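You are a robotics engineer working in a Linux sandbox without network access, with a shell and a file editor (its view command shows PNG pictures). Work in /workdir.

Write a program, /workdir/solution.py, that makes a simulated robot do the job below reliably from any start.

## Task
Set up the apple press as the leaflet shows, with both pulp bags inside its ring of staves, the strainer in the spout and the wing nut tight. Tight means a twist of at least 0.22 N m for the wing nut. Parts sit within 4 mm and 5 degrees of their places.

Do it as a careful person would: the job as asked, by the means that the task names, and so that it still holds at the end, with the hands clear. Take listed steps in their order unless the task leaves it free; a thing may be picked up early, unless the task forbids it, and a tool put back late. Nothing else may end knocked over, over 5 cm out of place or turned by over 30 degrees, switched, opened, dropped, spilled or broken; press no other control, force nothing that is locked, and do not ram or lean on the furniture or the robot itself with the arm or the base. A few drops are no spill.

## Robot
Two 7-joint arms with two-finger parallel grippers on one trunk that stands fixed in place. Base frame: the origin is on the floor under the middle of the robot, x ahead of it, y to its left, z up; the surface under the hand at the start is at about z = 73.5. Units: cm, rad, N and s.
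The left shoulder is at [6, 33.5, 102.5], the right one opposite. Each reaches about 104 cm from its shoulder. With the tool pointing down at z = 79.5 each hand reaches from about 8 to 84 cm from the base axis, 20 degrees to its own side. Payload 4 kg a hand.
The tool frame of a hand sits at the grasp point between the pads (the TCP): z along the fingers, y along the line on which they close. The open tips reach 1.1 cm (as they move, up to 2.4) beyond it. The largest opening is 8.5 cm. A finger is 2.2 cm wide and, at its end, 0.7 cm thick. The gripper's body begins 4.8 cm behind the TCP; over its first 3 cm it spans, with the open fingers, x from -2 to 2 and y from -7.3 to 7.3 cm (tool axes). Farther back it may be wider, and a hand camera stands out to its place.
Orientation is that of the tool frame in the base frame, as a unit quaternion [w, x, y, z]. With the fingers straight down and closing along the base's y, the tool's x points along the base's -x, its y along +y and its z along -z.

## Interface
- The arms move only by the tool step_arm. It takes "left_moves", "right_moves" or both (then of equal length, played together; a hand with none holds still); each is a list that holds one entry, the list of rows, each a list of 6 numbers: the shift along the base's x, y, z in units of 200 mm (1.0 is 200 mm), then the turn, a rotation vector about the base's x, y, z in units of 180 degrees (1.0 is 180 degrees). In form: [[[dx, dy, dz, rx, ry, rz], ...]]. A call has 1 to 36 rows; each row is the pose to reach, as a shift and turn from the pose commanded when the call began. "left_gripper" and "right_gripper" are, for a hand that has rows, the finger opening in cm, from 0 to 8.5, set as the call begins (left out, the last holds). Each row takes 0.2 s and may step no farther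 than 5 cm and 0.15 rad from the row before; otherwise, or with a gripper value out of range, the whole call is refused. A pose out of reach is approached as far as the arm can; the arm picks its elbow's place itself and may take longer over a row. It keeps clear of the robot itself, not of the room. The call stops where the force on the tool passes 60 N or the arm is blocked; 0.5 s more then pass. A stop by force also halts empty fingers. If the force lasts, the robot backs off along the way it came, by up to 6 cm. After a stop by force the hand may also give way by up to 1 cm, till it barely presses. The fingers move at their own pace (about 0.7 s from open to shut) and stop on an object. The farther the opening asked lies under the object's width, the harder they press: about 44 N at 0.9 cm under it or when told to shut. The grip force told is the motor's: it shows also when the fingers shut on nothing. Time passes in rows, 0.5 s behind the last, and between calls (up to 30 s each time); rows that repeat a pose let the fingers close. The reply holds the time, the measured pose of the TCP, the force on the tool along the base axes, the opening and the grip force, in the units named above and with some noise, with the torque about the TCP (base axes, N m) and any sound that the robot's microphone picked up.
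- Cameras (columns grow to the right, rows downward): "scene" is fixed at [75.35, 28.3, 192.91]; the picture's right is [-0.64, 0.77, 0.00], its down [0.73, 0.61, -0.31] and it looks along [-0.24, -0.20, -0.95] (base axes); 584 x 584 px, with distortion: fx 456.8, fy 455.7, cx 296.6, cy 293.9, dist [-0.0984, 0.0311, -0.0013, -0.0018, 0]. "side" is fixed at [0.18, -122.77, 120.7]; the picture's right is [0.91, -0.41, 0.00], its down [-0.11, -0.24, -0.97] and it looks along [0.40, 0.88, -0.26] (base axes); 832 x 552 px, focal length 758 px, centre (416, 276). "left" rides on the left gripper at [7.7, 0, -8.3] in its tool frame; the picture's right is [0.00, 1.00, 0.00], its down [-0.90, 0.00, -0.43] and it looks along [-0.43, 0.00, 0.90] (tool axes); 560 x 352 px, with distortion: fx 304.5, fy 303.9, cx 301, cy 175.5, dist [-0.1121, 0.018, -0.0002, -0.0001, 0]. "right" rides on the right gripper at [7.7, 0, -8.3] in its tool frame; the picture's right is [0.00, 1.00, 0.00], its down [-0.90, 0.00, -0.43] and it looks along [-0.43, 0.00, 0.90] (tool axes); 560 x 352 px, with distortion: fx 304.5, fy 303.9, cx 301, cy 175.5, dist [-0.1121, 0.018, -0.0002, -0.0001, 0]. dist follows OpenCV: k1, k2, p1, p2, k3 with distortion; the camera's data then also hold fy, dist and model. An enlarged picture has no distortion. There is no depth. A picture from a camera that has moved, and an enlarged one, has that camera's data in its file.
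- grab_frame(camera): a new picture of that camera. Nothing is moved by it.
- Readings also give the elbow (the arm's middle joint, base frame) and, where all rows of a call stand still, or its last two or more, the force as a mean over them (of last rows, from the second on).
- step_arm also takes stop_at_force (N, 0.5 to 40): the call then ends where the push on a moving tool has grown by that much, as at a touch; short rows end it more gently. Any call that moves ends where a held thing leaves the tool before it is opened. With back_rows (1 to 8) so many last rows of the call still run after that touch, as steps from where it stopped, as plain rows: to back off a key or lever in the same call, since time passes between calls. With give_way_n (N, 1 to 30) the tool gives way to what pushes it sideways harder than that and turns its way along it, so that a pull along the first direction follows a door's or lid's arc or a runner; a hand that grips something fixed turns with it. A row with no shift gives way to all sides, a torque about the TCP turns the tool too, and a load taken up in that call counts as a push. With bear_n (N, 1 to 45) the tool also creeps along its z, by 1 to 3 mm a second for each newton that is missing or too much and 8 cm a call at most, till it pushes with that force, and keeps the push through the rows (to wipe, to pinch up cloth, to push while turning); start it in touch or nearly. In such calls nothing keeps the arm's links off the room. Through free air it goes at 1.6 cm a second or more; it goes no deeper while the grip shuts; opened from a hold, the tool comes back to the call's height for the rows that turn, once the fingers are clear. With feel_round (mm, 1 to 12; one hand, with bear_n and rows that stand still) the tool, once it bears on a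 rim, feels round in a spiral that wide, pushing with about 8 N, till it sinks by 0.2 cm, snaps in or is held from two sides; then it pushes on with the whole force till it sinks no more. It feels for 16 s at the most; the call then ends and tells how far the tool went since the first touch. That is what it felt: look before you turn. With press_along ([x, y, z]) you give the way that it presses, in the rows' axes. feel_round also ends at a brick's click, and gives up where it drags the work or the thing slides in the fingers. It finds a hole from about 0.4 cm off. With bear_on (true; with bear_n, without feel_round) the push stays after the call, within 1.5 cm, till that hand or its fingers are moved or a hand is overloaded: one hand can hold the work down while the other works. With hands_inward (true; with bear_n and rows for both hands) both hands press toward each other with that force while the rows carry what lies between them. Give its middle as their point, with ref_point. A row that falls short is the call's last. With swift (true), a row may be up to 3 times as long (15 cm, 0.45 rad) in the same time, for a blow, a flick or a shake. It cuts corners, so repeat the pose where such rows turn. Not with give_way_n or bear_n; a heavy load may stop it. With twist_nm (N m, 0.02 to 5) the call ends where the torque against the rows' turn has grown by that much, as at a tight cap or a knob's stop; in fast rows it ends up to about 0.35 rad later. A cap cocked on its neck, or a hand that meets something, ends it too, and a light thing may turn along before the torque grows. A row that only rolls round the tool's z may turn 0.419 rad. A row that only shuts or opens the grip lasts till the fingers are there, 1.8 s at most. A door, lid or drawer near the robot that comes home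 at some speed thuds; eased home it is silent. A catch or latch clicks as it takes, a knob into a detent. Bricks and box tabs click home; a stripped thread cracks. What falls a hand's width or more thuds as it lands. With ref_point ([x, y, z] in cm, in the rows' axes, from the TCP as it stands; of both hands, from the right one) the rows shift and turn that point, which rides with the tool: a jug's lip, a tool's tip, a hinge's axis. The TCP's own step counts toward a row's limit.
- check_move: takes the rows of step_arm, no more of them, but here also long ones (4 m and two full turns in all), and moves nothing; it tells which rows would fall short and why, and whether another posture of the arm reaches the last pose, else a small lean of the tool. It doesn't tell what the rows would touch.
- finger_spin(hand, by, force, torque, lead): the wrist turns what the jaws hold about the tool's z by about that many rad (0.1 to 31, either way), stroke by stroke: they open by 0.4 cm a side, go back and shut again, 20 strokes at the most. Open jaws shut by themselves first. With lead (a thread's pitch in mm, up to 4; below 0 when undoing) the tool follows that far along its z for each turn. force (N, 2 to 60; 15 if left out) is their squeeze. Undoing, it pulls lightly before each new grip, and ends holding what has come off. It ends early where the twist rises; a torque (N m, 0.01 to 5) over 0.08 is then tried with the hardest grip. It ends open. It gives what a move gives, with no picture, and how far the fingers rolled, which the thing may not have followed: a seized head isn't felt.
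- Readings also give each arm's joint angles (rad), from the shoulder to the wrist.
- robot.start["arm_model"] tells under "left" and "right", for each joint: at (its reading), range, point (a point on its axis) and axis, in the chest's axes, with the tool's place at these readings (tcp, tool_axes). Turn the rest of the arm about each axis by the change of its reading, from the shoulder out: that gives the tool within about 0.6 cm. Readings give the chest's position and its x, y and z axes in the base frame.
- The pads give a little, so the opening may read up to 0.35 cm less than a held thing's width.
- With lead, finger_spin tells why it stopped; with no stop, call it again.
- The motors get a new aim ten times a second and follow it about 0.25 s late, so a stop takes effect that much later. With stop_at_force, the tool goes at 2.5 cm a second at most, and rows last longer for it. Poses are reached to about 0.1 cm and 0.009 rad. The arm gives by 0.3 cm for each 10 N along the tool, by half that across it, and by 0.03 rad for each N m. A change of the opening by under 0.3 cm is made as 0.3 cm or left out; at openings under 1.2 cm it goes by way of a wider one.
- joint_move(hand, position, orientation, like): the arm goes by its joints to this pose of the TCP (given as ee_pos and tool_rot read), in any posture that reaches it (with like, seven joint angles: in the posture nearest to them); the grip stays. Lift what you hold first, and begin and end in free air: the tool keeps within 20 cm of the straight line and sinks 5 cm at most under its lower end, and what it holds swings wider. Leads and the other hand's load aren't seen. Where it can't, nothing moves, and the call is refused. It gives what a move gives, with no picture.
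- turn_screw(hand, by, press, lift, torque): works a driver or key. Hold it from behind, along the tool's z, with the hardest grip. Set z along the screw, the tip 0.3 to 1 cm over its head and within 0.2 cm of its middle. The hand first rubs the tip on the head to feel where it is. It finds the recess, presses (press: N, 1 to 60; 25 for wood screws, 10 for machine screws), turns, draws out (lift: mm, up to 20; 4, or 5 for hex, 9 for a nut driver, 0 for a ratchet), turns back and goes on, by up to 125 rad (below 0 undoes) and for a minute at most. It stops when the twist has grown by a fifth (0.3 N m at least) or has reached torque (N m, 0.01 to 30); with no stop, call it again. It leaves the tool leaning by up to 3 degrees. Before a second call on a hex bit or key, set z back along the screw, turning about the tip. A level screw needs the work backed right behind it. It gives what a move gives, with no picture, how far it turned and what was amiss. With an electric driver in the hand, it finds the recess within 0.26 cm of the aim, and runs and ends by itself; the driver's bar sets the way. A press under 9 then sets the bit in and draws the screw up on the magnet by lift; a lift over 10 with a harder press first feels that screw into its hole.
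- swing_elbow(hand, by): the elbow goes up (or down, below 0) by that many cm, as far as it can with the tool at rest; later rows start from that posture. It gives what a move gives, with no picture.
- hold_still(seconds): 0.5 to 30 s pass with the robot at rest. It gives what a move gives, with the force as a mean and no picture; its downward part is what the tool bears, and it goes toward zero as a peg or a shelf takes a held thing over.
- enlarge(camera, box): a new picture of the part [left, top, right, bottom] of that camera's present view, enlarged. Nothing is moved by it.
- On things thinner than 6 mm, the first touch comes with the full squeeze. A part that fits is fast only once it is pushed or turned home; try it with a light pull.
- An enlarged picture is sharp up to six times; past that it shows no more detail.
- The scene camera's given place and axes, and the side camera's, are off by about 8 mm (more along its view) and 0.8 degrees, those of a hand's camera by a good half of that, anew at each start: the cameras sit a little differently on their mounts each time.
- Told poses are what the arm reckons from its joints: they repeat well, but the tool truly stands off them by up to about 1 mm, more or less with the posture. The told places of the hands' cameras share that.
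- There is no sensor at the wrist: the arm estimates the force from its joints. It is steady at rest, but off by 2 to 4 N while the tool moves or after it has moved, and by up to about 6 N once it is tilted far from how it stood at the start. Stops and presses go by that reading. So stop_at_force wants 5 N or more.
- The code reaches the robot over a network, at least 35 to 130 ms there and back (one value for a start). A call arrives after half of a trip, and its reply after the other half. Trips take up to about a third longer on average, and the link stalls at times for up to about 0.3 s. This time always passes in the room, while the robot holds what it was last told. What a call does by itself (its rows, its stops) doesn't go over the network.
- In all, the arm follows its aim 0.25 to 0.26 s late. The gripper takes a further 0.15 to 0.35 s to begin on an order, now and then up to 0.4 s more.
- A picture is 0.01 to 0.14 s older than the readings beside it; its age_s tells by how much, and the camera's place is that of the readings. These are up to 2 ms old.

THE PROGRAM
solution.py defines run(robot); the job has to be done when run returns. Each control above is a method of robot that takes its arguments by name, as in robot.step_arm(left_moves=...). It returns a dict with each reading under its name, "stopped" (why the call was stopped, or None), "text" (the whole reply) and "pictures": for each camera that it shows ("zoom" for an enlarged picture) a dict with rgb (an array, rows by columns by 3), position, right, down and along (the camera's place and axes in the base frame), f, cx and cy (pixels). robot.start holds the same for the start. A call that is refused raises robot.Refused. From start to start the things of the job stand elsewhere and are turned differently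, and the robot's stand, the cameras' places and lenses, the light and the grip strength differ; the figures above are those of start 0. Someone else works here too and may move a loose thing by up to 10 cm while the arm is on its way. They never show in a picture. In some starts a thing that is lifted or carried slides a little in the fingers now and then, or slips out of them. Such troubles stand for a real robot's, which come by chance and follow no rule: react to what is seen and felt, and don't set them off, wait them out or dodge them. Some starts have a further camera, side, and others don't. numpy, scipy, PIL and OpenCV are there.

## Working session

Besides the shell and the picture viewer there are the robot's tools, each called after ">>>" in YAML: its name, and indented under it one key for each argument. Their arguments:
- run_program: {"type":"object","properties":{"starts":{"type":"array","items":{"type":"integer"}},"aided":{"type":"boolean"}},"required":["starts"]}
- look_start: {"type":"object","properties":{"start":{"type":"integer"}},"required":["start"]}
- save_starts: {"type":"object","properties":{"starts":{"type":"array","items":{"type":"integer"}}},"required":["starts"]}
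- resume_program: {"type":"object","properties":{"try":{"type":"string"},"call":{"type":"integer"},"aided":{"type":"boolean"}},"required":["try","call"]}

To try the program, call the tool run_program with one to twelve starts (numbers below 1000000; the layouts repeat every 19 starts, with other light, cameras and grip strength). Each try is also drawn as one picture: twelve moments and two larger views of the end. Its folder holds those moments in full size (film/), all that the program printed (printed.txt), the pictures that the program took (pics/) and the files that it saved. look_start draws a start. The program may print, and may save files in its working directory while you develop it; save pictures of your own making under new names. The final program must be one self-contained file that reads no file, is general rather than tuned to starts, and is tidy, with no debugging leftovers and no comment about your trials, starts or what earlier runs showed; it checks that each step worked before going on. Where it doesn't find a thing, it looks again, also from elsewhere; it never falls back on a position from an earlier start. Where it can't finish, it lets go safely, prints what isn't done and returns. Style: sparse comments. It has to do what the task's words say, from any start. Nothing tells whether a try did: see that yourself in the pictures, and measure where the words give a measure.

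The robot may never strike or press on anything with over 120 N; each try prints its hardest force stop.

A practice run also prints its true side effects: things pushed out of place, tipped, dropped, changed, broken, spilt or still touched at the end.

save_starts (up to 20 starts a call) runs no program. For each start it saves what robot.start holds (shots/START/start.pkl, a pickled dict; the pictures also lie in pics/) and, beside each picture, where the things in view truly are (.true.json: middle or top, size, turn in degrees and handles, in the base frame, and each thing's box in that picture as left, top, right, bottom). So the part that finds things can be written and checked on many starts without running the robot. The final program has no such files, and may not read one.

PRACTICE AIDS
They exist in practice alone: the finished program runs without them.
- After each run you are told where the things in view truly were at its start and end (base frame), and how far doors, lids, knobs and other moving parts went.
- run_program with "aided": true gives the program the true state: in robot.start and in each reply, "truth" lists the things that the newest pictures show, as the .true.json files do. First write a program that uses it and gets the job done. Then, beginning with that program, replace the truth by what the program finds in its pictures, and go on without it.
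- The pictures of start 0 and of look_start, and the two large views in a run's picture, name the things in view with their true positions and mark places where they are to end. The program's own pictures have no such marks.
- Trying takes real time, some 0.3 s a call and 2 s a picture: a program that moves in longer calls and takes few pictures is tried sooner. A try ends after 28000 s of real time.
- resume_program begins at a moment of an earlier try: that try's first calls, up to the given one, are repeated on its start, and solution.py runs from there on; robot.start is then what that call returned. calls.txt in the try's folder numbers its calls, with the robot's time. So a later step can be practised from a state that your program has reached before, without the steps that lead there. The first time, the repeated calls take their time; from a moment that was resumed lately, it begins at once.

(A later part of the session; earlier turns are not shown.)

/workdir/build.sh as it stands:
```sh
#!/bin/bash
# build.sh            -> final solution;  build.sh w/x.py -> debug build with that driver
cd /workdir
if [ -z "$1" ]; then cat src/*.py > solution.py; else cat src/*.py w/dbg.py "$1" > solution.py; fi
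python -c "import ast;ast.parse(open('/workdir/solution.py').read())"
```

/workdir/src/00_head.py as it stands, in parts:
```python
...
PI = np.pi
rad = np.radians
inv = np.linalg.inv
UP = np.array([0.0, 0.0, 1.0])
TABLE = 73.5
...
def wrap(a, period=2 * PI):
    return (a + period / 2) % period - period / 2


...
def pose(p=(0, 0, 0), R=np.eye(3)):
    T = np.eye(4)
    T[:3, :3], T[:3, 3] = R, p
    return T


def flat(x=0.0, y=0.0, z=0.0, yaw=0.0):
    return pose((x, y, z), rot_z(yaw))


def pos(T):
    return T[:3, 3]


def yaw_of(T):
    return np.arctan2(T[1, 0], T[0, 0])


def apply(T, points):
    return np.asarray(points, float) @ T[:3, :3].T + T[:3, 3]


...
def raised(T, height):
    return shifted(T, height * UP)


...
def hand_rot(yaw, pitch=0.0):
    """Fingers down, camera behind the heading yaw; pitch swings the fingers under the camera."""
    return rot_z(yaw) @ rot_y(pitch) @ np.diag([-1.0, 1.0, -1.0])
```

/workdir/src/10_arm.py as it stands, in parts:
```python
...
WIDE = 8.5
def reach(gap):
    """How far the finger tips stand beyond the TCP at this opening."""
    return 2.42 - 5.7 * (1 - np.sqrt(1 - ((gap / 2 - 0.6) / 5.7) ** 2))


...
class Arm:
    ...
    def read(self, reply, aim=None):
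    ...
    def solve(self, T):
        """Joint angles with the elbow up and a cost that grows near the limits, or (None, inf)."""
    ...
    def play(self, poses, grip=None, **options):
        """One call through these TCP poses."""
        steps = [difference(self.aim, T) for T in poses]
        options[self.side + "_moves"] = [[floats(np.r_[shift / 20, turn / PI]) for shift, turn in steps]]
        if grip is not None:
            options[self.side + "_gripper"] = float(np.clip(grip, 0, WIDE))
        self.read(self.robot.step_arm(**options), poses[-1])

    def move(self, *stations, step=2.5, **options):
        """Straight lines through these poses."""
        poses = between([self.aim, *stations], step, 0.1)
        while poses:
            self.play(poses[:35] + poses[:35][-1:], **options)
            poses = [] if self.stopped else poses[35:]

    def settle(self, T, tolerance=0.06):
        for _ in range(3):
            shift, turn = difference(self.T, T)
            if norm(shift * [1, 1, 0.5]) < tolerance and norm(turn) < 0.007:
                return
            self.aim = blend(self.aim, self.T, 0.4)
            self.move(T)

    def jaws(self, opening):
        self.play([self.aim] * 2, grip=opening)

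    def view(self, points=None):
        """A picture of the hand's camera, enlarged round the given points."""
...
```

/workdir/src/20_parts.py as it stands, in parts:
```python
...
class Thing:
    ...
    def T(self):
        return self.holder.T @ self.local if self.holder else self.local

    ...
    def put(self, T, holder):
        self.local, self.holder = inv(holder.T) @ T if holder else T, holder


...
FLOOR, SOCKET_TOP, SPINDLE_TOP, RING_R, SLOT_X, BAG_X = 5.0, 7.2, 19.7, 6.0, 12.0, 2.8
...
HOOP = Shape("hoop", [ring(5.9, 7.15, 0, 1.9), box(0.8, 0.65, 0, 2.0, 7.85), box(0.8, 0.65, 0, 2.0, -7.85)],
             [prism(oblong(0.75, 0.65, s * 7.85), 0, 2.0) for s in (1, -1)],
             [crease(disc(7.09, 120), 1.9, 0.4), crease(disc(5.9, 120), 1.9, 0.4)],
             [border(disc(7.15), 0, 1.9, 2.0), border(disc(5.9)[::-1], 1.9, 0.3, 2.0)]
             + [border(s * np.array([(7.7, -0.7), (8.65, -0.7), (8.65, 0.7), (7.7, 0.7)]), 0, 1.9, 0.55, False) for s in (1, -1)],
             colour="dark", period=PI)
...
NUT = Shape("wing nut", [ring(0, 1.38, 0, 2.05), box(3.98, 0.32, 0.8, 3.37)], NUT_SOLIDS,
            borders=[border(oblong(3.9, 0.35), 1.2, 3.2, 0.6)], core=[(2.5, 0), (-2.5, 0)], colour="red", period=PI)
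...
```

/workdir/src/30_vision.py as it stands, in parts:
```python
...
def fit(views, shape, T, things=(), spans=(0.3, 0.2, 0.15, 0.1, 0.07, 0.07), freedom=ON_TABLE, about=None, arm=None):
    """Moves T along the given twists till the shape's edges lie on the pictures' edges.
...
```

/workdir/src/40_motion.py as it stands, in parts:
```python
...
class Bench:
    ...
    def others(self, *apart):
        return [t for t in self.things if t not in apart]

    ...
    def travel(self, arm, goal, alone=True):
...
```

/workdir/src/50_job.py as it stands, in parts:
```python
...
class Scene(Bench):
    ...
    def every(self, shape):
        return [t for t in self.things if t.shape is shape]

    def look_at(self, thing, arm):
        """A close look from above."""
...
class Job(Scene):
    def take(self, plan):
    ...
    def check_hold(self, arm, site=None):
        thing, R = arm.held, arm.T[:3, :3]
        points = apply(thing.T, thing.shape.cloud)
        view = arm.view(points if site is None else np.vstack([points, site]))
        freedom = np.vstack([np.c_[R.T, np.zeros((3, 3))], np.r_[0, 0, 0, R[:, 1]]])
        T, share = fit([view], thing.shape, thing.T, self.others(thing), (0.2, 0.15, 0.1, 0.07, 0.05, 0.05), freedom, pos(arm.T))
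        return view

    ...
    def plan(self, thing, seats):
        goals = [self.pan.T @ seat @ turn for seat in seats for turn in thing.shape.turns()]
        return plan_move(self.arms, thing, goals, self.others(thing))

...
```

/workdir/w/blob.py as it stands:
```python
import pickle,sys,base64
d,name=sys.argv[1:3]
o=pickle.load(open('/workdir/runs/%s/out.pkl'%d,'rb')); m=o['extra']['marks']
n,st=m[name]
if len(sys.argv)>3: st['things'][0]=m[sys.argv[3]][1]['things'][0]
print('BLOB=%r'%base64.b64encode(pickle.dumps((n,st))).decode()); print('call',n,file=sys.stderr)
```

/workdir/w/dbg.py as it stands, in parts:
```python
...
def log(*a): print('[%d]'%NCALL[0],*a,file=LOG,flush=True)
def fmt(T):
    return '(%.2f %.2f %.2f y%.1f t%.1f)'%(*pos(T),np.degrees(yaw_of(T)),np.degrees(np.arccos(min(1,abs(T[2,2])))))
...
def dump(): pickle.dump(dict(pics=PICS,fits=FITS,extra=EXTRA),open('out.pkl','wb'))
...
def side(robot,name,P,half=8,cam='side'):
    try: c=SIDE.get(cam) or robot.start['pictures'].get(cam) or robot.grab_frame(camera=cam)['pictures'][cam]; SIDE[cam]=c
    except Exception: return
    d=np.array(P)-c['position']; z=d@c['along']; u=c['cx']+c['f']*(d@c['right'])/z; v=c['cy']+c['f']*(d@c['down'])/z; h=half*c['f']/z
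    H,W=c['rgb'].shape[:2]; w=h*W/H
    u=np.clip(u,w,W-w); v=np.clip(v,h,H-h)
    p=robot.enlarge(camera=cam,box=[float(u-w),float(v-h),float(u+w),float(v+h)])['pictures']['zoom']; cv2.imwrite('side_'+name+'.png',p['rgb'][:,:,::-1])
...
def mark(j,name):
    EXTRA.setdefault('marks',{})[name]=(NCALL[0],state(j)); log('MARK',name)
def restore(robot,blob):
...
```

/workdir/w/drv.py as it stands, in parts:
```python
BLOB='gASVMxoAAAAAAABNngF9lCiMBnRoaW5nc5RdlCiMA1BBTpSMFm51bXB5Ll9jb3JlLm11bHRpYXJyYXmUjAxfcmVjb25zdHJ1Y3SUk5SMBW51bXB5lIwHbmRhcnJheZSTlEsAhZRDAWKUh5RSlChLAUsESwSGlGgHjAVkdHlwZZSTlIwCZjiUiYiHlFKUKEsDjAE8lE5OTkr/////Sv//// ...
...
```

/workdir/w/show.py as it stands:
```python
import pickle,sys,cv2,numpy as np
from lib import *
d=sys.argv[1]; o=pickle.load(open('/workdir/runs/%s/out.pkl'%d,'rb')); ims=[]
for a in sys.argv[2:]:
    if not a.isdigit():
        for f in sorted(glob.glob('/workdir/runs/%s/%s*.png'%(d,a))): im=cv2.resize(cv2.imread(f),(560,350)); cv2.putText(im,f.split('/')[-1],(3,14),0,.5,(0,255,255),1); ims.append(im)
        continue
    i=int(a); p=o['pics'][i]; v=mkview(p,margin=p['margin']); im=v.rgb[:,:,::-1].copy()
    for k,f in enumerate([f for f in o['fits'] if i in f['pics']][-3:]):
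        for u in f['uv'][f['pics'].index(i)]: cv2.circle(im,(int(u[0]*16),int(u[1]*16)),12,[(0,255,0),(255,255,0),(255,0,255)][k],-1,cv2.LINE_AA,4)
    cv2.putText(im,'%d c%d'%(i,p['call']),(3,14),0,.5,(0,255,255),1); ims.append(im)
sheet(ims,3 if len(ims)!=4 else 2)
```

View /workdir/w/a.png

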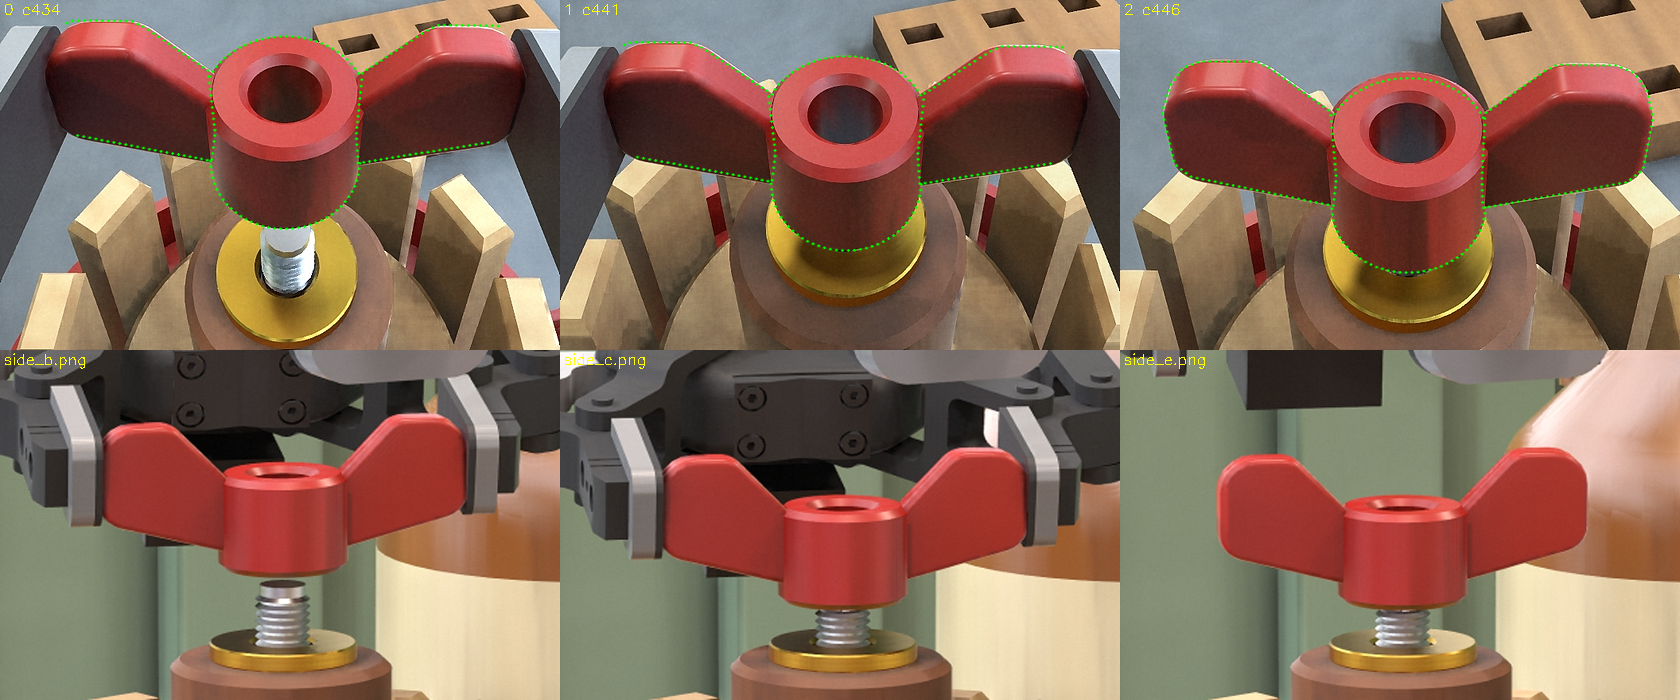

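```bash
cd /workdir && python w/blob.py 012_start0 nut > w/b2.py && cat > w/e5.py <<'E'
def run(robot):
    j=restore(robot,BLOB)
    try:
        arm=j.left; t=j.every(NUT)[0]; c=pos(j.pan.T); top=c+SPINDLE_TOP*UP
        t.put(flat(c[0],c[1],TABLE+19.35,rad(164.7)),j.pan)
        G=4.6; arm.jaws(G)
        def key(yaw,z): return pose(c+(z+reach(G))*UP,hand_rot(yaw))
        def start(z):
            # hand yaw at which fingers stand 25 deg behind the wings, with most wrist range ahead
            best=None
            for k in (0,1):
                y=yaw_of(t.T)+k*PI-rad(32); q,cst=arm.solve(key(y,z))
                if q is None: continue
                q2,_=arm.solve(key(y-.1,z)); s=np.sign(wrap(q2[6]-q[6]))
                if best is None or s*q[6]<best[0]: best=(s*q[6],y)
            return best[1]
        z=19.35
        y=start(z+1.5); j.travel(arm,key(y,z+4.2))
        for k in range(8):
            v=arm.view(apply(t.T,NUT.cloud*[1,1,1])); T,sh=fit([v],NUT,t.T,j.others(t),(0.6,0.4,0.3,0.2,0.15,0.1,0.07),np.eye(6)[[2,5]]); t.put(T,j.pan); z=T[2,3]-TABLE
            side(j.robot,'k%d'%k,top,3); mark(j,'k%d'%k)
            y=start(z+1.5); arm.move(key(y,z+4.2),key(y,z+1.5),stop_at_force=9)
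            log('q7',arm.q[6])
            n=14; poses=[key(y-rad(205)*(i+1)/n,z+1.5) for i in range(n)]
            arm.play(poses+poses[-1:],twist_nm=.4)
            log('turned',np.degrees(wrap(y-yaw_of(arm.T)-PI+PI/2)%(2*PI)-PI/2),'q7',arm.q[6])
            if arm.stopped: side(j.robot,'stop',top,3); break
            ye=y-rad(205)
            t.put(raised(t.T,-.1)@flat(yaw=-PI),j.pan)
            arm.play([key(ye+.1,z+1.5),key(ye+.2,z+3),key(ye+.2,z+4.2),key(ye+.2,z+4.2)]+[key(ye+.2+(y-ye-.2)*(i+1)/9,z+4.2) for i in range(9)]+[key(y,z+4.2)])
    finally: dump()
E
cat w/b2.py w/e5.py > w/drv.py && ./build.sh w/drv.py
```

```text
call 446
```

>>> resume_program:
  try: "012_start0"
  call: 446

```text
start 0: the program crashed; ended at 1056 s after 14 calls; force stops 0; side effects: none; picture: runs/013_start0/film.png
truly, at the start (base frame, cm): apple press pan middle [54.5, 2.1, 83.4], turned -90.0 degrees; beech stave middle [46.2, 31.7, 79.6], turned 6.0 degrees; beech stave middle [51.5, 32.3, 79.6], turned 6.0 degrees; beech stave middle [56.9, 32.9, 79.6], turned 6.0 degrees; beech stave middle [46.8, 26.5, 79.6], turned 6.0 degrees; beech stave middle [52.1, 27.1, 79.6], turned 6.0 degrees; beech stave middle [57.5, 27.7, 79.6], turned 6.0 degrees; beech stave middle [34.9, -14.0, 79.6], turned 1.0 degrees; beech stave middle [40.3, -13.9, 79.6], turned 1.0 degrees; beech stave middle [45.7, -13.8, 79.6], turned 1.0 degrees; beech stave middle [35.0, -19.2, 79.6], turned 1.0 degrees; beech stave middle [40.4, -19.1, 79.6], turned 1.0 degrees; beech stave middle [45.8, -19.0, 79.6], turned 1.0 degrees; apple pulp bag middle [34.2, 8.1, 76.5], turned 154.0 degrees; apple pulp bag middle [33.6, 53.8, 76.5], turned 16.0 degrees; spout strainer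 middle [34.6, 27.8, 75.8], turned -95.0 degrees
truly, at the end (base frame, cm): apple press pan middle [54.5, 2.1, 83.4], turned -90.0 degrees; beech stave middle [51.5, 6.4, 84.0], turned 45.0 degrees; beech stave middle [54.2, 7.9, 84.0], turned 16.0 degrees; beech stave middle [51.5, -2.1, 84.0], turned -44.0 degrees; beech stave middle [49.9, 3.7, 84.0], turned -105.0 degrees; beech stave middle [50.0, 0.6, 84.0], turned 105.0 degrees; beech stave middle [54.2, -3.7, 84.0], turned -15.0 degrees; beech stave middle [57.3, -3.7, 84.0], turned -165.0 degrees; beech stave middle [60.0, -2.1, 84.0], turned -135.0 degrees; beech stave middle [61.5, 0.6, 84.0], turned 75.0 degrees; beech stave middle [57.3, 7.9, 84.0], turned 165.0 degrees; beech stave middle [60.0, 6.4, 84.0], turned 135.0 degrees; beech stave middle [61.6, 3.7, 84.0], turned -74.0 degrees; apple pulp bag middle [56.0, -0.7, 81.5], turned -89.0 degrees; apple pulp bag middle [55.8, 5.1, 81.5], turned 87.0 degrees; spout strainer middle [43.8, 2.1, 80.4], turned -90.0 degrees
Traceback (most recent call last):
  File "solution.py", line 1088, in run
    arm.play(poses+poses[-1:],twist_nm=.4)
    ~~~~~~~~^^^^^^^^^^^^^^^^^^^^^^^^^^^^^^
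  File "solution.py", line 209, in play
    self.read(self.robot.step_arm(**options), poses[-1])
              ~~~~~~~~~~~~~~~~~~~^^^^^^^^^^^
  File "solution.py", line 1010, in call
    try: out=getattr(s.r,n)(**k)
             ~~~~~~~~~~~~~~^^^^^
Refused: row 1 steps farther than a row can; nothing moved
```

```bash
cd /workdir/w && cut -c1-250 ../runs/013_start0/log.txt && python show.py 013_start0 0 1 side_k1
```

```text
[447]   step l 2 {'left_gripper': 4.6} t1023 [56.7   5.86 98.96] g 4.65 F [ 0.3  0.4 -0.1] M [-0.15  0.2   0.04]  
[448]   step l 6  t1025 [ 56.73   5.88 111.03] g 4.65 F [-0.6  0.8  0.6] M [0.04 0.2  0.19]  
[449]   join l   t1040 [ 55.85   2.26 110.97] g 4.65 F [-0.3 -0.6  1.3] M [0.01 0.09 0.27]  
[450]   step l 6  t1041 [55.73  2.21 99.19] g 4.65 F [-1.8 -0.7  0.1] M [ 0.02 -0.19  0.05]  
[451] fit wing nut pics [0] (55.78 2.21 92.93 y165.3 t0.0) moved [0.   0.   0.08] [0.   0.   0.59] share 0.76
[453] MARK k0
[454]   step l 4 {'stop_at_force': 9} t1044 [55.77  2.19 96.56] g 4.65 F [2.3 0.  1.1] M [-0.29  0.5   0.34]  
[454] q7 -2.714
[455]   step l 15 {'twist_nm': 0.4} t1048 [55.82  2.26 96.61] g 4.65 F [ 1.   0.6 -0.9] M [-0.07  0.2   0.21]  
[455] turned 205.0566771067946 q7 0.339
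[456]   step l 14  t1052 [55.78  2.15 99.28] g 4.65 F [ 0.2 -0.2 -0.4] M [0.   0.09 0.18]  
[457] fit wing nut pics [1] (55.78 2.21 92.90 y-20.2 t0.0) moved [0.   0.   0.07] [ 0.    0.   -5.47] share 0.78
[458] MARK k1
[459]   step l 34 {'stop_at_force': 9} t1056 [55.62  2.43 99.21] g 4.65 F [ 1.2 -1.1 -0.1] M [0.08 0.17 0.17]  ['left hand out of reach, approached as far as the arm can: row 10 (row 10: joint 6, 7 at its end (1 is at the shoulder); short by 0.3 cm a
[459] q7 -3.054
[460] step_arm REFUSED row 1 steps farther than a row can; nothing moved
```

View /workdir/w/a.png

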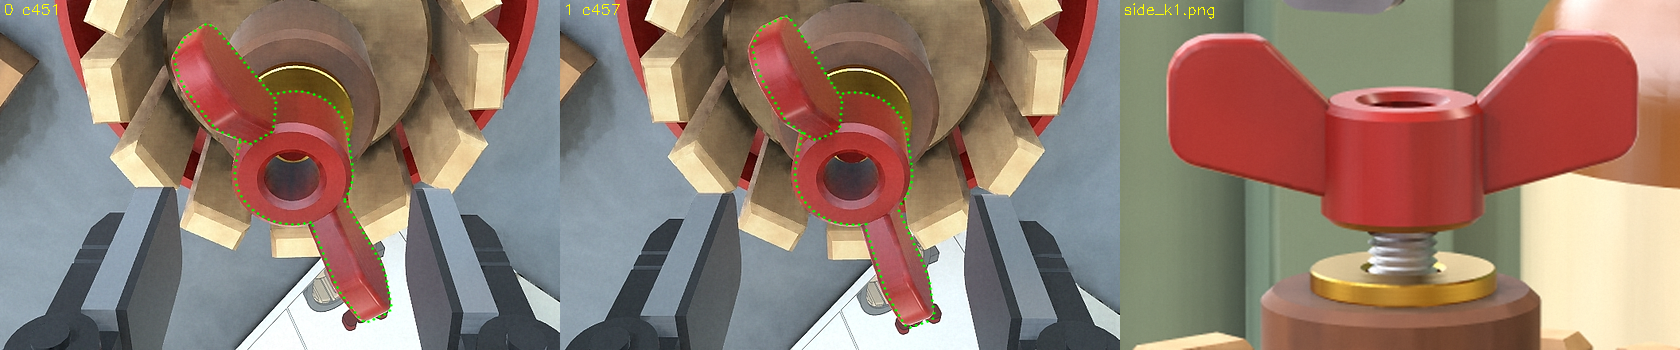

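```bash
cd /workdir && cat > w/e5.py <<'E'
def run(robot):
    j=restore(robot,BLOB)
    try:
        arm=j.left; t=j.every(NUT)[0]; c=pos(j.pan.T); top=c+SPINDLE_TOP*UP
        t.put(flat(c[0],c[1],TABLE+19.35,rad(164.7)),j.pan)
        G=4.6; arm.jaws(G)
        def key(yaw,z): return pose(c+(z+reach(G))*UP,hand_rot(yaw))
        z=19.35
        ymid=min(rad(np.arange(0,360,5)),key=lambda y:abs(arm.solve(key(y,z))[0][6]) if arm.solve(key(y,z))[0] is not None else 9)
        ye=ymid-rad(100); cur=ymid
        j.travel(arm,key(cur,z+4.2))
        def roll(a,b,z,step=.4):
            n=int(abs(b-a)/step)+1
            return [key(a+(b-a)*(i+1)/n,z) for i in range(n)]
        for k in range(14):
            v=arm.view(apply(t.T,NUT.cloud*[1,1,1])); T,sh=fit([v],NUT,t.T,j.others(t),(0.6,0.4,0.3,0.2,0.15,0.1,0.07),np.eye(6)[[2,5]]); t.put(T,j.pan); z=T[2,3]-TABLE
            if k%3==0: side(j.robot,'k%02d'%k,top,3)
            mark(j,'k%d'%k)
            y=ye+rad(50)+(yaw_of(t.T)-rad(32)-ye-rad(50))%PI
            arm.play(roll(cur,y,arm.aim[2,3]-TABLE-reach(G))+[key(y,z+4.2)]); arm.move(key(y,z+1.5),stop_at_force=9)
            log('q7',arm.q)
            poses=roll(y,ye,z+1.5,.25)
            arm.play(poses+poses[-1:],twist_nm=.4)
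            log('left',np.degrees(wrap(yaw_of(arm.T)-ye-PI)),'q7',arm.q)
            if arm.stopped: side(j.robot,'stop',top,3); mark(j,'stop'); break
            t.put(flat(c[0],c[1],TABLE+z-.05,ye+rad(52)),j.pan); cur=ye+rad(205)
            arm.play([key(ye+.1,z+1.5),key(ye+.2,z+3),key(ye+.2,z+4.2),key(ye+.2,z+4.2)]+roll(ye+.2,cur,z+4.2)+[key(cur,z+4.2)])
    finally: dump()
E
cat w/b2.py w/e5.py > w/drv.py && ./build.sh w/drv.py
```

```text
(no output)
```

>>> resume_program:
  try: "012_start0"
  call: 446

```text
start 0: the program ran to its end; ended at 1178 s after 75 calls; force stops 0; side effects: none; picture: runs/014_start0/film.png
truly, at the start (base frame, cm): apple press pan middle [54.5, 2.1, 83.4], turned -90.0 degrees; beech stave middle [46.2, 31.7, 79.6], turned 6.0 degrees; beech stave middle [51.5, 32.3, 79.6], turned 6.0 degrees; beech stave middle [56.9, 32.9, 79.6], turned 6.0 degrees; beech stave middle [46.8, 26.5, 79.6], turned 6.0 degrees; beech stave middle [52.1, 27.1, 79.6], turned 6.0 degrees; beech stave middle [57.5, 27.7, 79.6], turned 6.0 degrees; beech stave middle [34.9, -14.0, 79.6], turned 1.0 degrees; beech stave middle [40.3, -13.9, 79.6], turned 1.0 degrees; beech stave middle [45.7, -13.8, 79.6], turned 1.0 degrees; beech stave middle [35.0, -19.2, 79.6], turned 1.0 degrees; beech stave middle [40.4, -19.1, 79.6], turned 1.0 degrees; beech stave middle [45.8, -19.0, 79.6], turned 1.0 degrees; apple pulp bag middle [34.2, 8.1, 76.5], turned 154.0 degrees; apple pulp bag middle [33.6, 53.8, 76.5], turned 16.0 degrees; spout strainer middle [34.6, 27.8, 75.8], turned -95.0 degrees
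truly, at the end (base frame, cm): apple press pan middle [54.5, 2.1, 83.4], turned -90.0 degrees; beech stave middle [51.5, 6.4, 84.0], turned 45.0 degrees; beech stave middle [54.2, 7.9, 84.0], turned 16.0 degrees; beech stave middle [51.5, -2.1, 84.0], turned -44.0 degrees; beech stave middle [49.9, 3.7, 84.0], turned -105.0 degrees; beech stave middle [50.0, 0.6, 84.0], turned 105.0 degrees; beech stave middle [54.2, -3.7, 84.0], turned -15.0 degrees; beech stave middle [57.3, -3.7, 84.0], turned -165.0 degrees; beech stave middle [60.0, -2.1, 84.0], turned -135.0 degrees; beech stave middle [61.5, 0.6, 84.0], turned 75.0 degrees; beech stave middle [57.3, 7.9, 84.0], turned 165.0 degrees; beech stave middle [60.0, 6.4, 84.0], turned 135.0 degrees; beech stave middle [61.6, 3.7, 84.0], turned -74.0 degrees; apple pulp bag middle [56.0, -0.7, 81.5], turned -89.0 degrees; spout strainer middle [43.8, 2.1, 80.4], turned -90.0 degrees; top hoop middle [50.8, -37.8, 74.4], turned 154.0 degrees
```

```bash
cd /workdir/w && grep -E "fit|twist|left |q7" ../runs/014_start0/log.txt | cut -c1-330 | awk 'NR<9 || /fit|twist/' && python show.py 014_start0 side_k03 side_k09 side_stop
```

```text
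[451] fit wing nut pics [0] (55.78 2.21 92.62 y165.8 t0.0) moved [ 0.    0.   -0.23] [0.   0.   1.08] share 0.53
[455] q7 [ 0.53  0.72 -0.04  1.07  0.03  1.35  0.23]
[456]   step l 8 {'twist_nm': 0.4} t1039 [55.81  2.22 96.33] g 4.65 F [ 1.4 -0.4  0.7] M [0.04 0.32 0.25]  
[456] left 0.13266229908402816 q7 [ 0.36  0.76 -0.42  1.05  0.3   1.38  1.71]
[458] fit wing nut pics [1] (55.78 2.21 93.12 y94.3 t0.0) moved [0.   0.   0.55] [0.   0.   2.34] share 0.66
[460] q7 [ 0.98  0.86  1.01  1.08 -0.69  1.52 -1.22]
[461]   step l 16 {'twist_nm': 0.4} t1050 [55.75  2.2  96.79] g 4.65 F [ 1.1  0.3 -0.8] M [-0.06  0.22  0.21]  
[461] left -0.014124289369532389 q7 [ 0.35  0.76 -0.46  1.05  0.32  1.39  1.7 ]
[463] fit wing nut pics [2] (55.78 2.21 92.86 y95.7 t0.0) moved [ 0.    0.   -0.21] [0.   0.   3.65] share 0.55
[466]   step l 16 {'twist_nm': 0.4} t1062 [55.79  2.22 96.53] g 4.65 F [ 0.2 -0.7 -1.1] M [0.08 0.13 0.14]  
[468] fit wing nut pics [3] (55.78 2.21 92.93 y95.1 t0.0) moved [0.   0.   0.12] [0.   0.   3.13] share 0.65
[472]   step l 16 {'twist_nm': 0.4} t1074 [55.78  2.23 96.58] g 4.65 F [ 0.3  0.2 -1.7] M [-0.21  0.26  0.21]  
[474] fit wing nut pics [4] (55.78 2.21 92.72 y94.6 t0.0) moved [ 0.    0.   -0.16] [0.   0.   2.59] share 0.60
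[477]   step l 16 {'twist_nm': 0.4} t1085 [55.82  2.24 96.4 ] g 4.65 F [-1.   1.  -0.3] M [-0.4   0.01  0.21]  
[479] fit wing nut pics [5] (55.78 2.21 92.61 y94.4 t0.0) moved [ 0.    0.   -0.06] [0.   0.   2.43] share 0.52
[482]   step l 16 {'twist_nm': 0.4} t1097 [55.76  2.24 96.28] g 4.65 F [-1.7 -0.6  1.7] M [-0.12 -0.09  0.3 ]  
[484] fit wing nut pics [6] (55.78 2.21 92.55 y96.0 t0.0) moved [ 0.  0. -0.] [0.   0.   3.95] share 0.53
[488]   step l 16 {'twist_nm': 0.4} t1109 [55.8   2.22 96.23] g 4.65 F [-0.5  1.4  0.7] M [-0.3   0.25  0.23]  
[490] fit wing nut pics [7] (55.78 2.21 92.59 y94.8 t0.0) moved [0.   0.   0.08] [0.   0.   2.81] share 0.67
[493]   step l 16 {'twist_nm': 0.4} t1120 [55.74  2.2  96.29] g 4.65 F [-1.  -0.3  1. ] M [-0.02  0.15  0.26]  
[495] fit wing nut pics [8] (55.78 2.21 92.47 y96.1 t0.0) moved [ 0.    0.   -0.06] [0.   0.   4.05] share 0.61
[498]   step l 16 {'twist_nm': 0.4} t1132 [55.77  2.24 96.19] g 4.65 F [-1.   1.5 -0.8] M [-0.27  0.03  0.11]  
[500] fit wing nut pics [9] (55.78 2.21 92.25 y95.4 t0.0) moved [ 0.    0.   -0.17] [0.   0.   3.38] share 0.61
[504]   step l 16 {'twist_nm': 0.4} t1144 [55.77  2.23 95.95] g 4.65 F [ 2.1 -1.2  0.8] M [0.13 0.36 0.38]  
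[506] fit wing nut pics [10] (55.78 2.21 92.19 y95.3 t0.0) moved [ 0.    0.   -0.01] [0.   0.   3.33] share 0.51
[509]   step l 16 {'twist_nm': 0.4} t1155 [55.78  2.24 95.86] g 4.65 F [-1.2  0.   0.6] M [-0.01 -0.01  0.28]  
[511] fit wing nut pics [11] (55.78 2.21 92.25 y95.1 t0.0) moved [0.   0.   0.11] [0.   0.   3.14] share 0.64
[514]   step l 16 {'twist_nm': 0.4} t1167 [55.75  2.22 95.93] g 4.65 F [ 0.5 -0.8 -0.3] M [-0.02  0.29  0.2 ]  
[516] fit wing nut pics [12] (55.78 2.21 92.11 y96.0 t0.0) moved [ 0.    0.   -0.09] [0.   0.   3.99] share 0.58
[520]   step l 16 {'twist_nm': 0.4} t1178 [55.77  2.17 95.82] g 4.65 F [1.1 0.6 1. ] M [-0.13  0.2   0.12] stopped in row 14 (left hand): the torque grew by the amount asked; the commanded pose is now the measured one ['stopped in row 14 (left hand): the torque grew by the amount asked; the commanded pose is now the measured one
```

View /workdir/w/a.png

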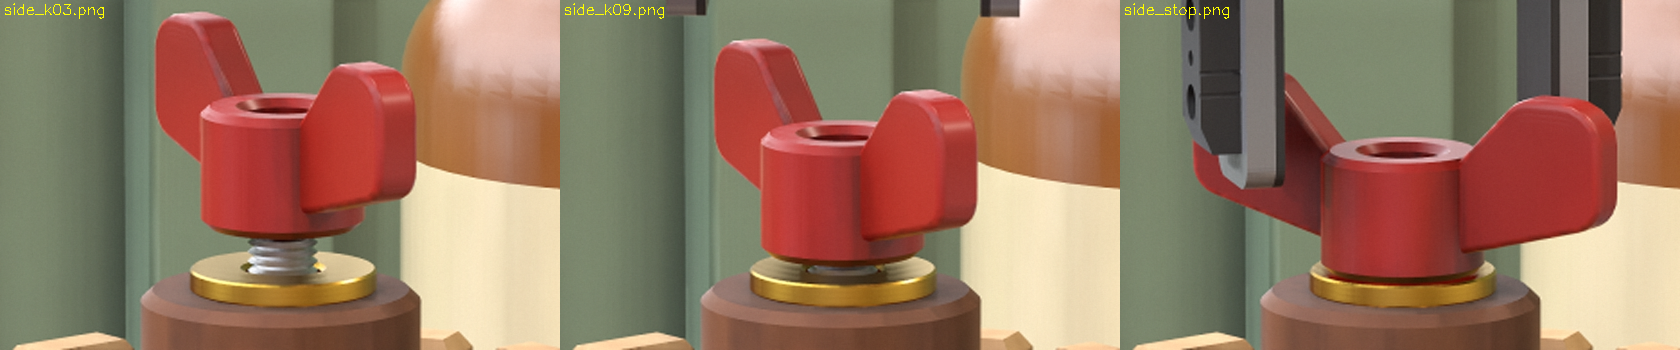

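```bash
cd /workdir && tail -5 runs/014_start0/log.txt | cut -c1-200; cat > w/e6.py <<'E'
def run(robot):
    j=restore(robot,BLOB); NCALL[0]=519
    try:
        arm=j.left; c=pos(j.pan.T); top=c+SPINDLE_TOP*UP
        z=arm.T[2,3]; y0=yaw_of(arm.T)-PI
        def key(a): return pose([c[0],c[1],z],hand_rot(y0-rad(a)))
        arm.play([key(a) for a in np.linspace(14,112,8)]+[key(112)]*2)
        for a in range(116,260,4):
            arm.play([key(a)]*4)
            log('A',a,'%.1f'%np.degrees((y0+PI-yaw_of(arm.T))%(2*PI)),arm.torque[2],arm.gap)
            if arm.torque[2]>1.3 or 'crack' in arm.text: break
        side(j.robot,'end',top,3)
        b=a
        for a in range(b-2,b-14,-2):
            arm.play([key(a)]*4)
            log('A',a,'%.1f'%np.degrees((y0+PI-yaw_of(arm.T))%(2*PI)),arm.torque[2],arm.gap)
        for a in range(b-10,b+1,2):
            arm.play([key(a)]*4)
            log('A',a,'%.1f'%np.degrees((y0+PI-yaw_of(arm.T))%(2*PI)),arm.torque[2],arm.gap)
    finally: dump()
E
cat w/b2.py w/e6.py > w/drv.py && ./build.sh w/drv.py
```

```text
[519]   step l 3 {'stop_at_force': 9} t1175 [55.77  2.21 95.77] g 4.65 F [-0.6  0.   0.6] M [-0.03 -0.05  0.36]  
[519] q7 [ 0.99  0.89  1.06  1.1  -0.75  1.52 -1.22]
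[520]   step l 16 {'twist_nm': 0.4} t1178 [55.77  2.17 95.82] g 4.65 F [1.1 0.6 1. ] M [-0.13  0.2   0.12] stopped in row 14 (left hand): the torque grew by the amount asked; the commanded pose is now
[520] left 40.34462084043652 q7 [ 0.43  0.74 -0.26  1.07  0.18  1.34  1.08]
[521] MARK stop
```

>>> resume_program:
  try: "014_start0"
  call: 519

```text
start 0: the program ran to its end; ended at 1217 s after 31 calls; force stops 0; side effects: bp nut is still touched; picture: runs/015_start0/film.png
truly, at the start (base frame, cm): apple press pan middle [54.5, 2.1, 83.4], turned -90.0 degrees; beech stave middle [46.2, 31.7, 79.6], turned 6.0 degrees; beech stave middle [51.5, 32.3, 79.6], turned 6.0 degrees; beech stave middle [56.9, 32.9, 79.6], turned 6.0 degrees; beech stave middle [46.8, 26.5, 79.6], turned 6.0 degrees; beech stave middle [52.1, 27.1, 79.6], turned 6.0 degrees; beech stave middle [57.5, 27.7, 79.6], turned 6.0 degrees; beech stave middle [34.9, -14.0, 79.6], turned 1.0 degrees; beech stave middle [40.3, -13.9, 79.6], turned 1.0 degrees; beech stave middle [45.7, -13.8, 79.6], turned 1.0 degrees; beech stave middle [35.0, -19.2, 79.6], turned 1.0 degrees; beech stave middle [40.4, -19.1, 79.6], turned 1.0 degrees; beech stave middle [45.8, -19.0, 79.6], turned 1.0 degrees; apple pulp bag middle [34.2, 8.1, 76.5], turned 154.0 degrees; apple pulp bag middle [33.6, 53.8, 76.5], turned 16.0 degrees; spout strainer middle [34.6, 27.8, 75.8], turned -95.0 degrees
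truly, at the end (base frame, cm): apple press pan middle [54.5, 2.1, 83.4], turned -90.0 degrees; beech stave middle [51.5, 6.4, 84.0], turned 45.0 degrees; beech stave middle [54.2, 7.9, 84.0], turned 16.0 degrees; beech stave middle [51.5, -2.1, 84.0], turned -45.0 degrees; beech stave middle [49.9, 3.7, 84.0], turned -105.0 degrees; beech stave middle [50.0, 0.6, 84.0], turned 105.0 degrees; beech stave middle [54.2, -3.7, 84.0], turned -15.0 degrees; beech stave middle [57.3, -3.7, 84.0], turned -165.0 degrees; beech stave middle [60.0, -2.1, 84.0], turned -135.0 degrees; beech stave middle [61.5, 0.6, 84.0], turned 75.0 degrees; beech stave middle [57.3, 7.9, 84.0], turned 165.0 degrees; beech stave middle [60.0, 6.4, 84.0], turned 135.0 degrees; beech stave middle [61.6, 3.7, 84.0], turned -74.0 degrees; apple pulp bag middle [56.0, -0.7, 81.5], turned -89.0 degrees; apple pulp bag middle [55.8, 5.1, 81.5], turned 86.0 degrees; spout strainer middle [43.8, 2.1, 80.4], turned -90.0 degrees
```

```bash
cd /workdir/w && grep -E "\] A " ../runs/015_start0/log.txt | cut -d' ' -f3- | tr '\n' ';'; echo; grep -E "heard|stopped" ../runs/015_start0/log.txt | cut -c1-200
```

```text
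116 116.1 0.3 4.65;120 119.8 0.22 4.65;124 124.0 0.26 4.65;128 128.0 0.33 4.65;132 131.8 0.34 4.65;136 135.8 0.35 4.68;140 140.1 0.39 4.68;144 144.1 0.5 4.68;148 147.8 0.59 4.68;152 151.8 0.63 4.68;156 155.6 0.63 4.68;160 159.2 0.76 4.71;164 162.9 0.83 4.71;168 166.9 0.89 4.71;172 170.4 1.0 4.77;176 174.1 1.33 4.71;174 174.1 0.32 4.68;172 172.3 0.25 4.59;170 170.4 0.22 4.59;168 168.2 0.2 4.59;166 166.3 0.21 4.59;164 164.3 0.13 4.59;166 166.3 0.16 4.59;168 168.3 0.19 4.59;170 170.1 0.13 4.59;172 172.2 0.21 4.59;174 173.8 0.5 4.65;176 174.7 1.23 4.71;
[539]   step l 4  t1202 [55.7   2.17 95.83] g 4.68 F [-2.  -1.3  1.9] M [0.03 0.07 0.32] stopped in row 4 (left hand): the held thing left the tool; the commanded pose is now the measured one ['stoppe
```

```bash
cd /workdir
python w/blob.py 009_start0 staves > w/b3.py && cat > w/e7.py <<'E'
def run(robot):
    j=restore(robot,BLOB)
    try:
        t=j.every(HOOP)[0]; t.put(flat(50.83,-37.75,TABLE,rad(154.5)),None)
        p=j.plan(t,[flat(0,0,14.5,PI/2)]); arm=p.arm
        log('PLAN',p.arm.side,p.cost,fmt(p.start@p.grasp.tool),fmt(p.goal@p.grasp.tool))
        j.take(p); mark(j,'held'); side(j.robot,'a',t.middle,7)
        arm.read(j.robot.hold_still(seconds=1),arm.aim); log('F',arm.force,arm.torque)
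        j.check_hold(arm)
        tool=p.goal@inv(t.local)
        j.travel(arm,raised(tool,7)); top=pos(j.pan.T)+16*UP
        j.check_hold(arm); side(j.robot,'b',top+3*UP,7)
        arm.move(raised(tool,2.5),stop_at_force=9); arm.settle(raised(tool,2.5)); side(j.robot,'c',top,6); j.check_hold(arm); mark(j,'above')
        arm.move(raised(tool,-1),stop_at_force=13); log('HOOP z',t.T[2,3]-TABLE); side(j.robot,'d',top,6); j.check_hold(arm)
        arm.jaws(2.4); arm.held=None; t.put(t.T,j.pan); arm.move(raised(arm.aim,5),step=1.2); side(j.robot,'e',top,6)
        arm.jaws(WIDE); j.look_at(t,arm); mark(j,'hoop')
    finally: dump()
E
cat w/b3.py w/e7.py > w/drv.py && ./build.sh w/drv.py
```

```text
call 329
```

>>> resume_program:
  try: "009_start0"
  call: 329

```text
start 0: the program ran to its end; ended at 811 s after 30 calls; force stops 0; side effects: none; picture: runs/016_start0/film.png
truly, at the start (base frame, cm): apple press pan middle [54.5, 2.1, 83.4], turned -90.0 degrees; beech stave middle [46.2, 31.7, 79.6], turned 6.0 degrees; beech stave middle [51.5, 32.3, 79.6], turned 6.0 degrees; beech stave middle [56.9, 32.9, 79.6], turned 6.0 degrees; beech stave middle [46.8, 26.5, 79.6], turned 6.0 degrees; beech stave middle [52.1, 27.1, 79.6], turned 6.0 degrees; beech stave middle [57.5, 27.7, 79.6], turned 6.0 degrees; beech stave middle [34.9, -14.0, 79.6], turned 1.0 degrees; beech stave middle [40.3, -13.9, 79.6], turned 1.0 degrees; beech stave middle [45.7, -13.8, 79.6], turned 1.0 degrees; beech stave middle [35.0, -19.2, 79.6], turned 1.0 degrees; beech stave middle [40.4, -19.1, 79.6], turned 1.0 degrees; beech stave middle [45.8, -19.0, 79.6], turned 1.0 degrees; apple pulp bag middle [34.2, 8.1, 76.5], turned 154.0 degrees; apple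 pulp bag middle [33.6, 53.8, 76.5], turned 16.0 degrees; spout strainer middle [34.6, 27.8, 75.8], turned -95.0 degrees
truly, at the end (base frame, cm): apple press pan middle [54.5, 2.1, 83.4], turned -90.0 degrees; beech stave middle [51.5, 6.4, 84.0], turned 45.0 degrees; beech stave middle [54.2, 7.9, 84.0], turned 16.0 degrees; beech stave middle [51.5, -2.1, 84.0], turned -45.0 degrees; beech stave middle [49.9, 3.7, 84.0], turned -105.0 degrees; beech stave middle [50.0, 0.6, 84.0], turned 105.0 degrees; beech stave middle [54.2, -3.6, 84.0], turned -15.0 degrees; beech stave middle [57.3, -3.7, 84.0], turned -166.0 degrees; beech stave middle [60.0, -2.1, 84.0], turned -136.0 degrees; beech stave middle [61.5, 0.6, 84.0], turned 75.0 degrees; beech stave middle [57.3, 7.9, 84.0], turned 165.0 degrees; beech stave middle [60.0, 6.4, 84.0], turned 135.0 degrees; beech stave middle [61.5, 3.7, 84.0], turned -75.0 degrees; apple pulp bag middle [56.0, -0.7, 81.5], turned -89.0 degrees; apple pulp bag middle [55.8, 5.1, 81.5], turned 86.0 degrees; spout strainer middle [43.8, 2.1, 80.4], turned -90.0 degrees
```

```bash
cd /workdir/w && cut -c1-220 ../runs/016_start0/log.txt && python show.py 016_start0 1 3 5 side_c side_d side_e
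```

```text
[329] PLAN right 0.5232712424789915 (58.37 -41.34 76.32 y-25.5 t0.0) (55.85 -6.14 90.82 y-89.5 t0.0)
[330]   step r 2 {'right_gripper': 2.8} t765 [ 29.99 -53.99 109.99] g 2.76 F [-0.9 -0.1 -0.2] M [ 0.03 -0.23  0.08]  
[331]   step l 3  t767 [51.46  6.42 97.85] g 1.89 F [0.5 0.5 2.2] M [-0.21  0.13  0.11]  
[332]   join l   t773 [ 29.99  53.98 110.  ] g 1.89 F [0.6 1.4 0.5] M [-0.23  0.13  0.24]  
[333]   join r   t778 [ 58.42 -41.35  81.32] g 2.76 F [-1.5  1.2 -0.2] M [-0.22 -0.4   0.07]  
[334] fit hoop pics [0] (50.84 -37.80 73.50 y-25.7 t0.0) moved [ 0.01 -0.05  0.  ] [ 0.    0.   -0.16] share 0.54
[335]   step r 4 {'stop_at_force': 9} t781 [ 58.33 -41.42  76.35] g 2.76 F [-1.1  0.4  1.4] M [-0.06 -0.25  0.16]  
[336]   step r 2 {'right_gripper': 0.0} t782 [ 58.34 -41.43  76.36] g 1.41 F [-1.   0.5  1. ] M [-0.27 -0.34  0.18]  
[337]   step r 6  t784 [ 58.41 -41.44  81.34] g 1.41 F [ 0.1  1.2 -3.1] M [-0.36 -0.19 -0.25]  
[337] MARK held
[340]   hold r  {'seconds': 1} t786 [ 58.4  -41.42  81.31] g 1.41 F [ 0.2  1.1 -3.3] M [-0.34 -0.17 -0.26]  
[340] F [ 0.2  1.1 -3.3] [-0.34 -0.17 -0.26]
[341] fit hoop pics [1] (50.85 -37.79 79.63 y-25.7 t10.1) moved [-0.06  0.03  1.24] [ 4.52  9.41 -0.01] share 1.00
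[342]   step r 10  t789 [ 58.37 -41.41 102.36] g 1.41 F [-0.3 -0.3 -3.5] M [ 0.03 -0.35 -0.18]  
[343]   join r   t795 [ 55.83  -6.12 102.33] g 1.41 F [-1.7 -0.4 -3.3] M [-0.05 -0.41 -0.14]  
[344]   step r 3  t796 [55.83 -6.11 97.84] g 1.41 F [-0.4  0.3 -1.4] M [-0.25 -0.1  -0.09]  
[345] fit hoop pics [2] (55.78 2.11 96.21 y-89.5 t9.3) moved [ 0.04 -0.1   1.25] [ 9.42  0.09 -0.03] share 1.00
[347]   step r 3 {'stop_at_force': 9} t799 [55.81 -6.17 93.35] g 1.41 F [-0.8  0.3 -0.4] M [-0.15 -0.32  0.08]  
[348]   step r 2  t800 [55.81 -6.16 93.39] g 1.41 F [-0.7  0.3 -0.4] M [-0.13 -0.31  0.08]  
[350] fit hoop pics [3] (55.72 2.10 92.09 y-89.5 t12.0) moved [-0.   -0.06  1.59] [12.13  0.12 -0.03] share 1.00
[350] MARK above
[351]   step r 3 {'stop_at_force': 13} t802 [55.95 -6.07 90.76] g 1.41 F [-0.6  0.1 -1. ] M [-0.08 -0.2  -0.09] stopped in row 3 (right hand): the force on the tool changed by as much as was asked; the commanded pose now
[351] HOOP z 14.423579694962342
[353] fit hoop pics [4] (55.87 2.29 88.30 y-89.4 t3.4) moved [0.02 0.02 0.38] [3.25 0.04 0.  ] share 0.89
[354]   step r 2 {'right_gripper': 2.4} t804 [55.98 -6.05 90.71] g 2.43 F [-0.8  0.2  0.2] M [ 0.09 -0.22 -0.12]  
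[355]   step r 6  t806 [55.95 -6.04 95.71] g 2.43 F [-1.   0.2 -0.1] M [ 0.18 -0.31 -0.05]  
[357]   step r 2 {'right_gripper': 8.5} t808 [55.95 -6.05 95.68] g 8.52 F [-0.9  0.3 -0.2] M [ 0.16 -0.31 -0.05]  
[358]   join r   t811 [ 52.69   3.51 112.14] g 8.52 F [-0.5 -1.3 -0.1] M [ 0.26 -0.11 -0.11]  
[359] fit hoop pics [5] (55.86 2.29 87.87 y-89.3 t0.2) moved [-0.02 -0.    0.  ] [ 0.   -0.    0.09] share 0.48
[359] MARK hoop
```

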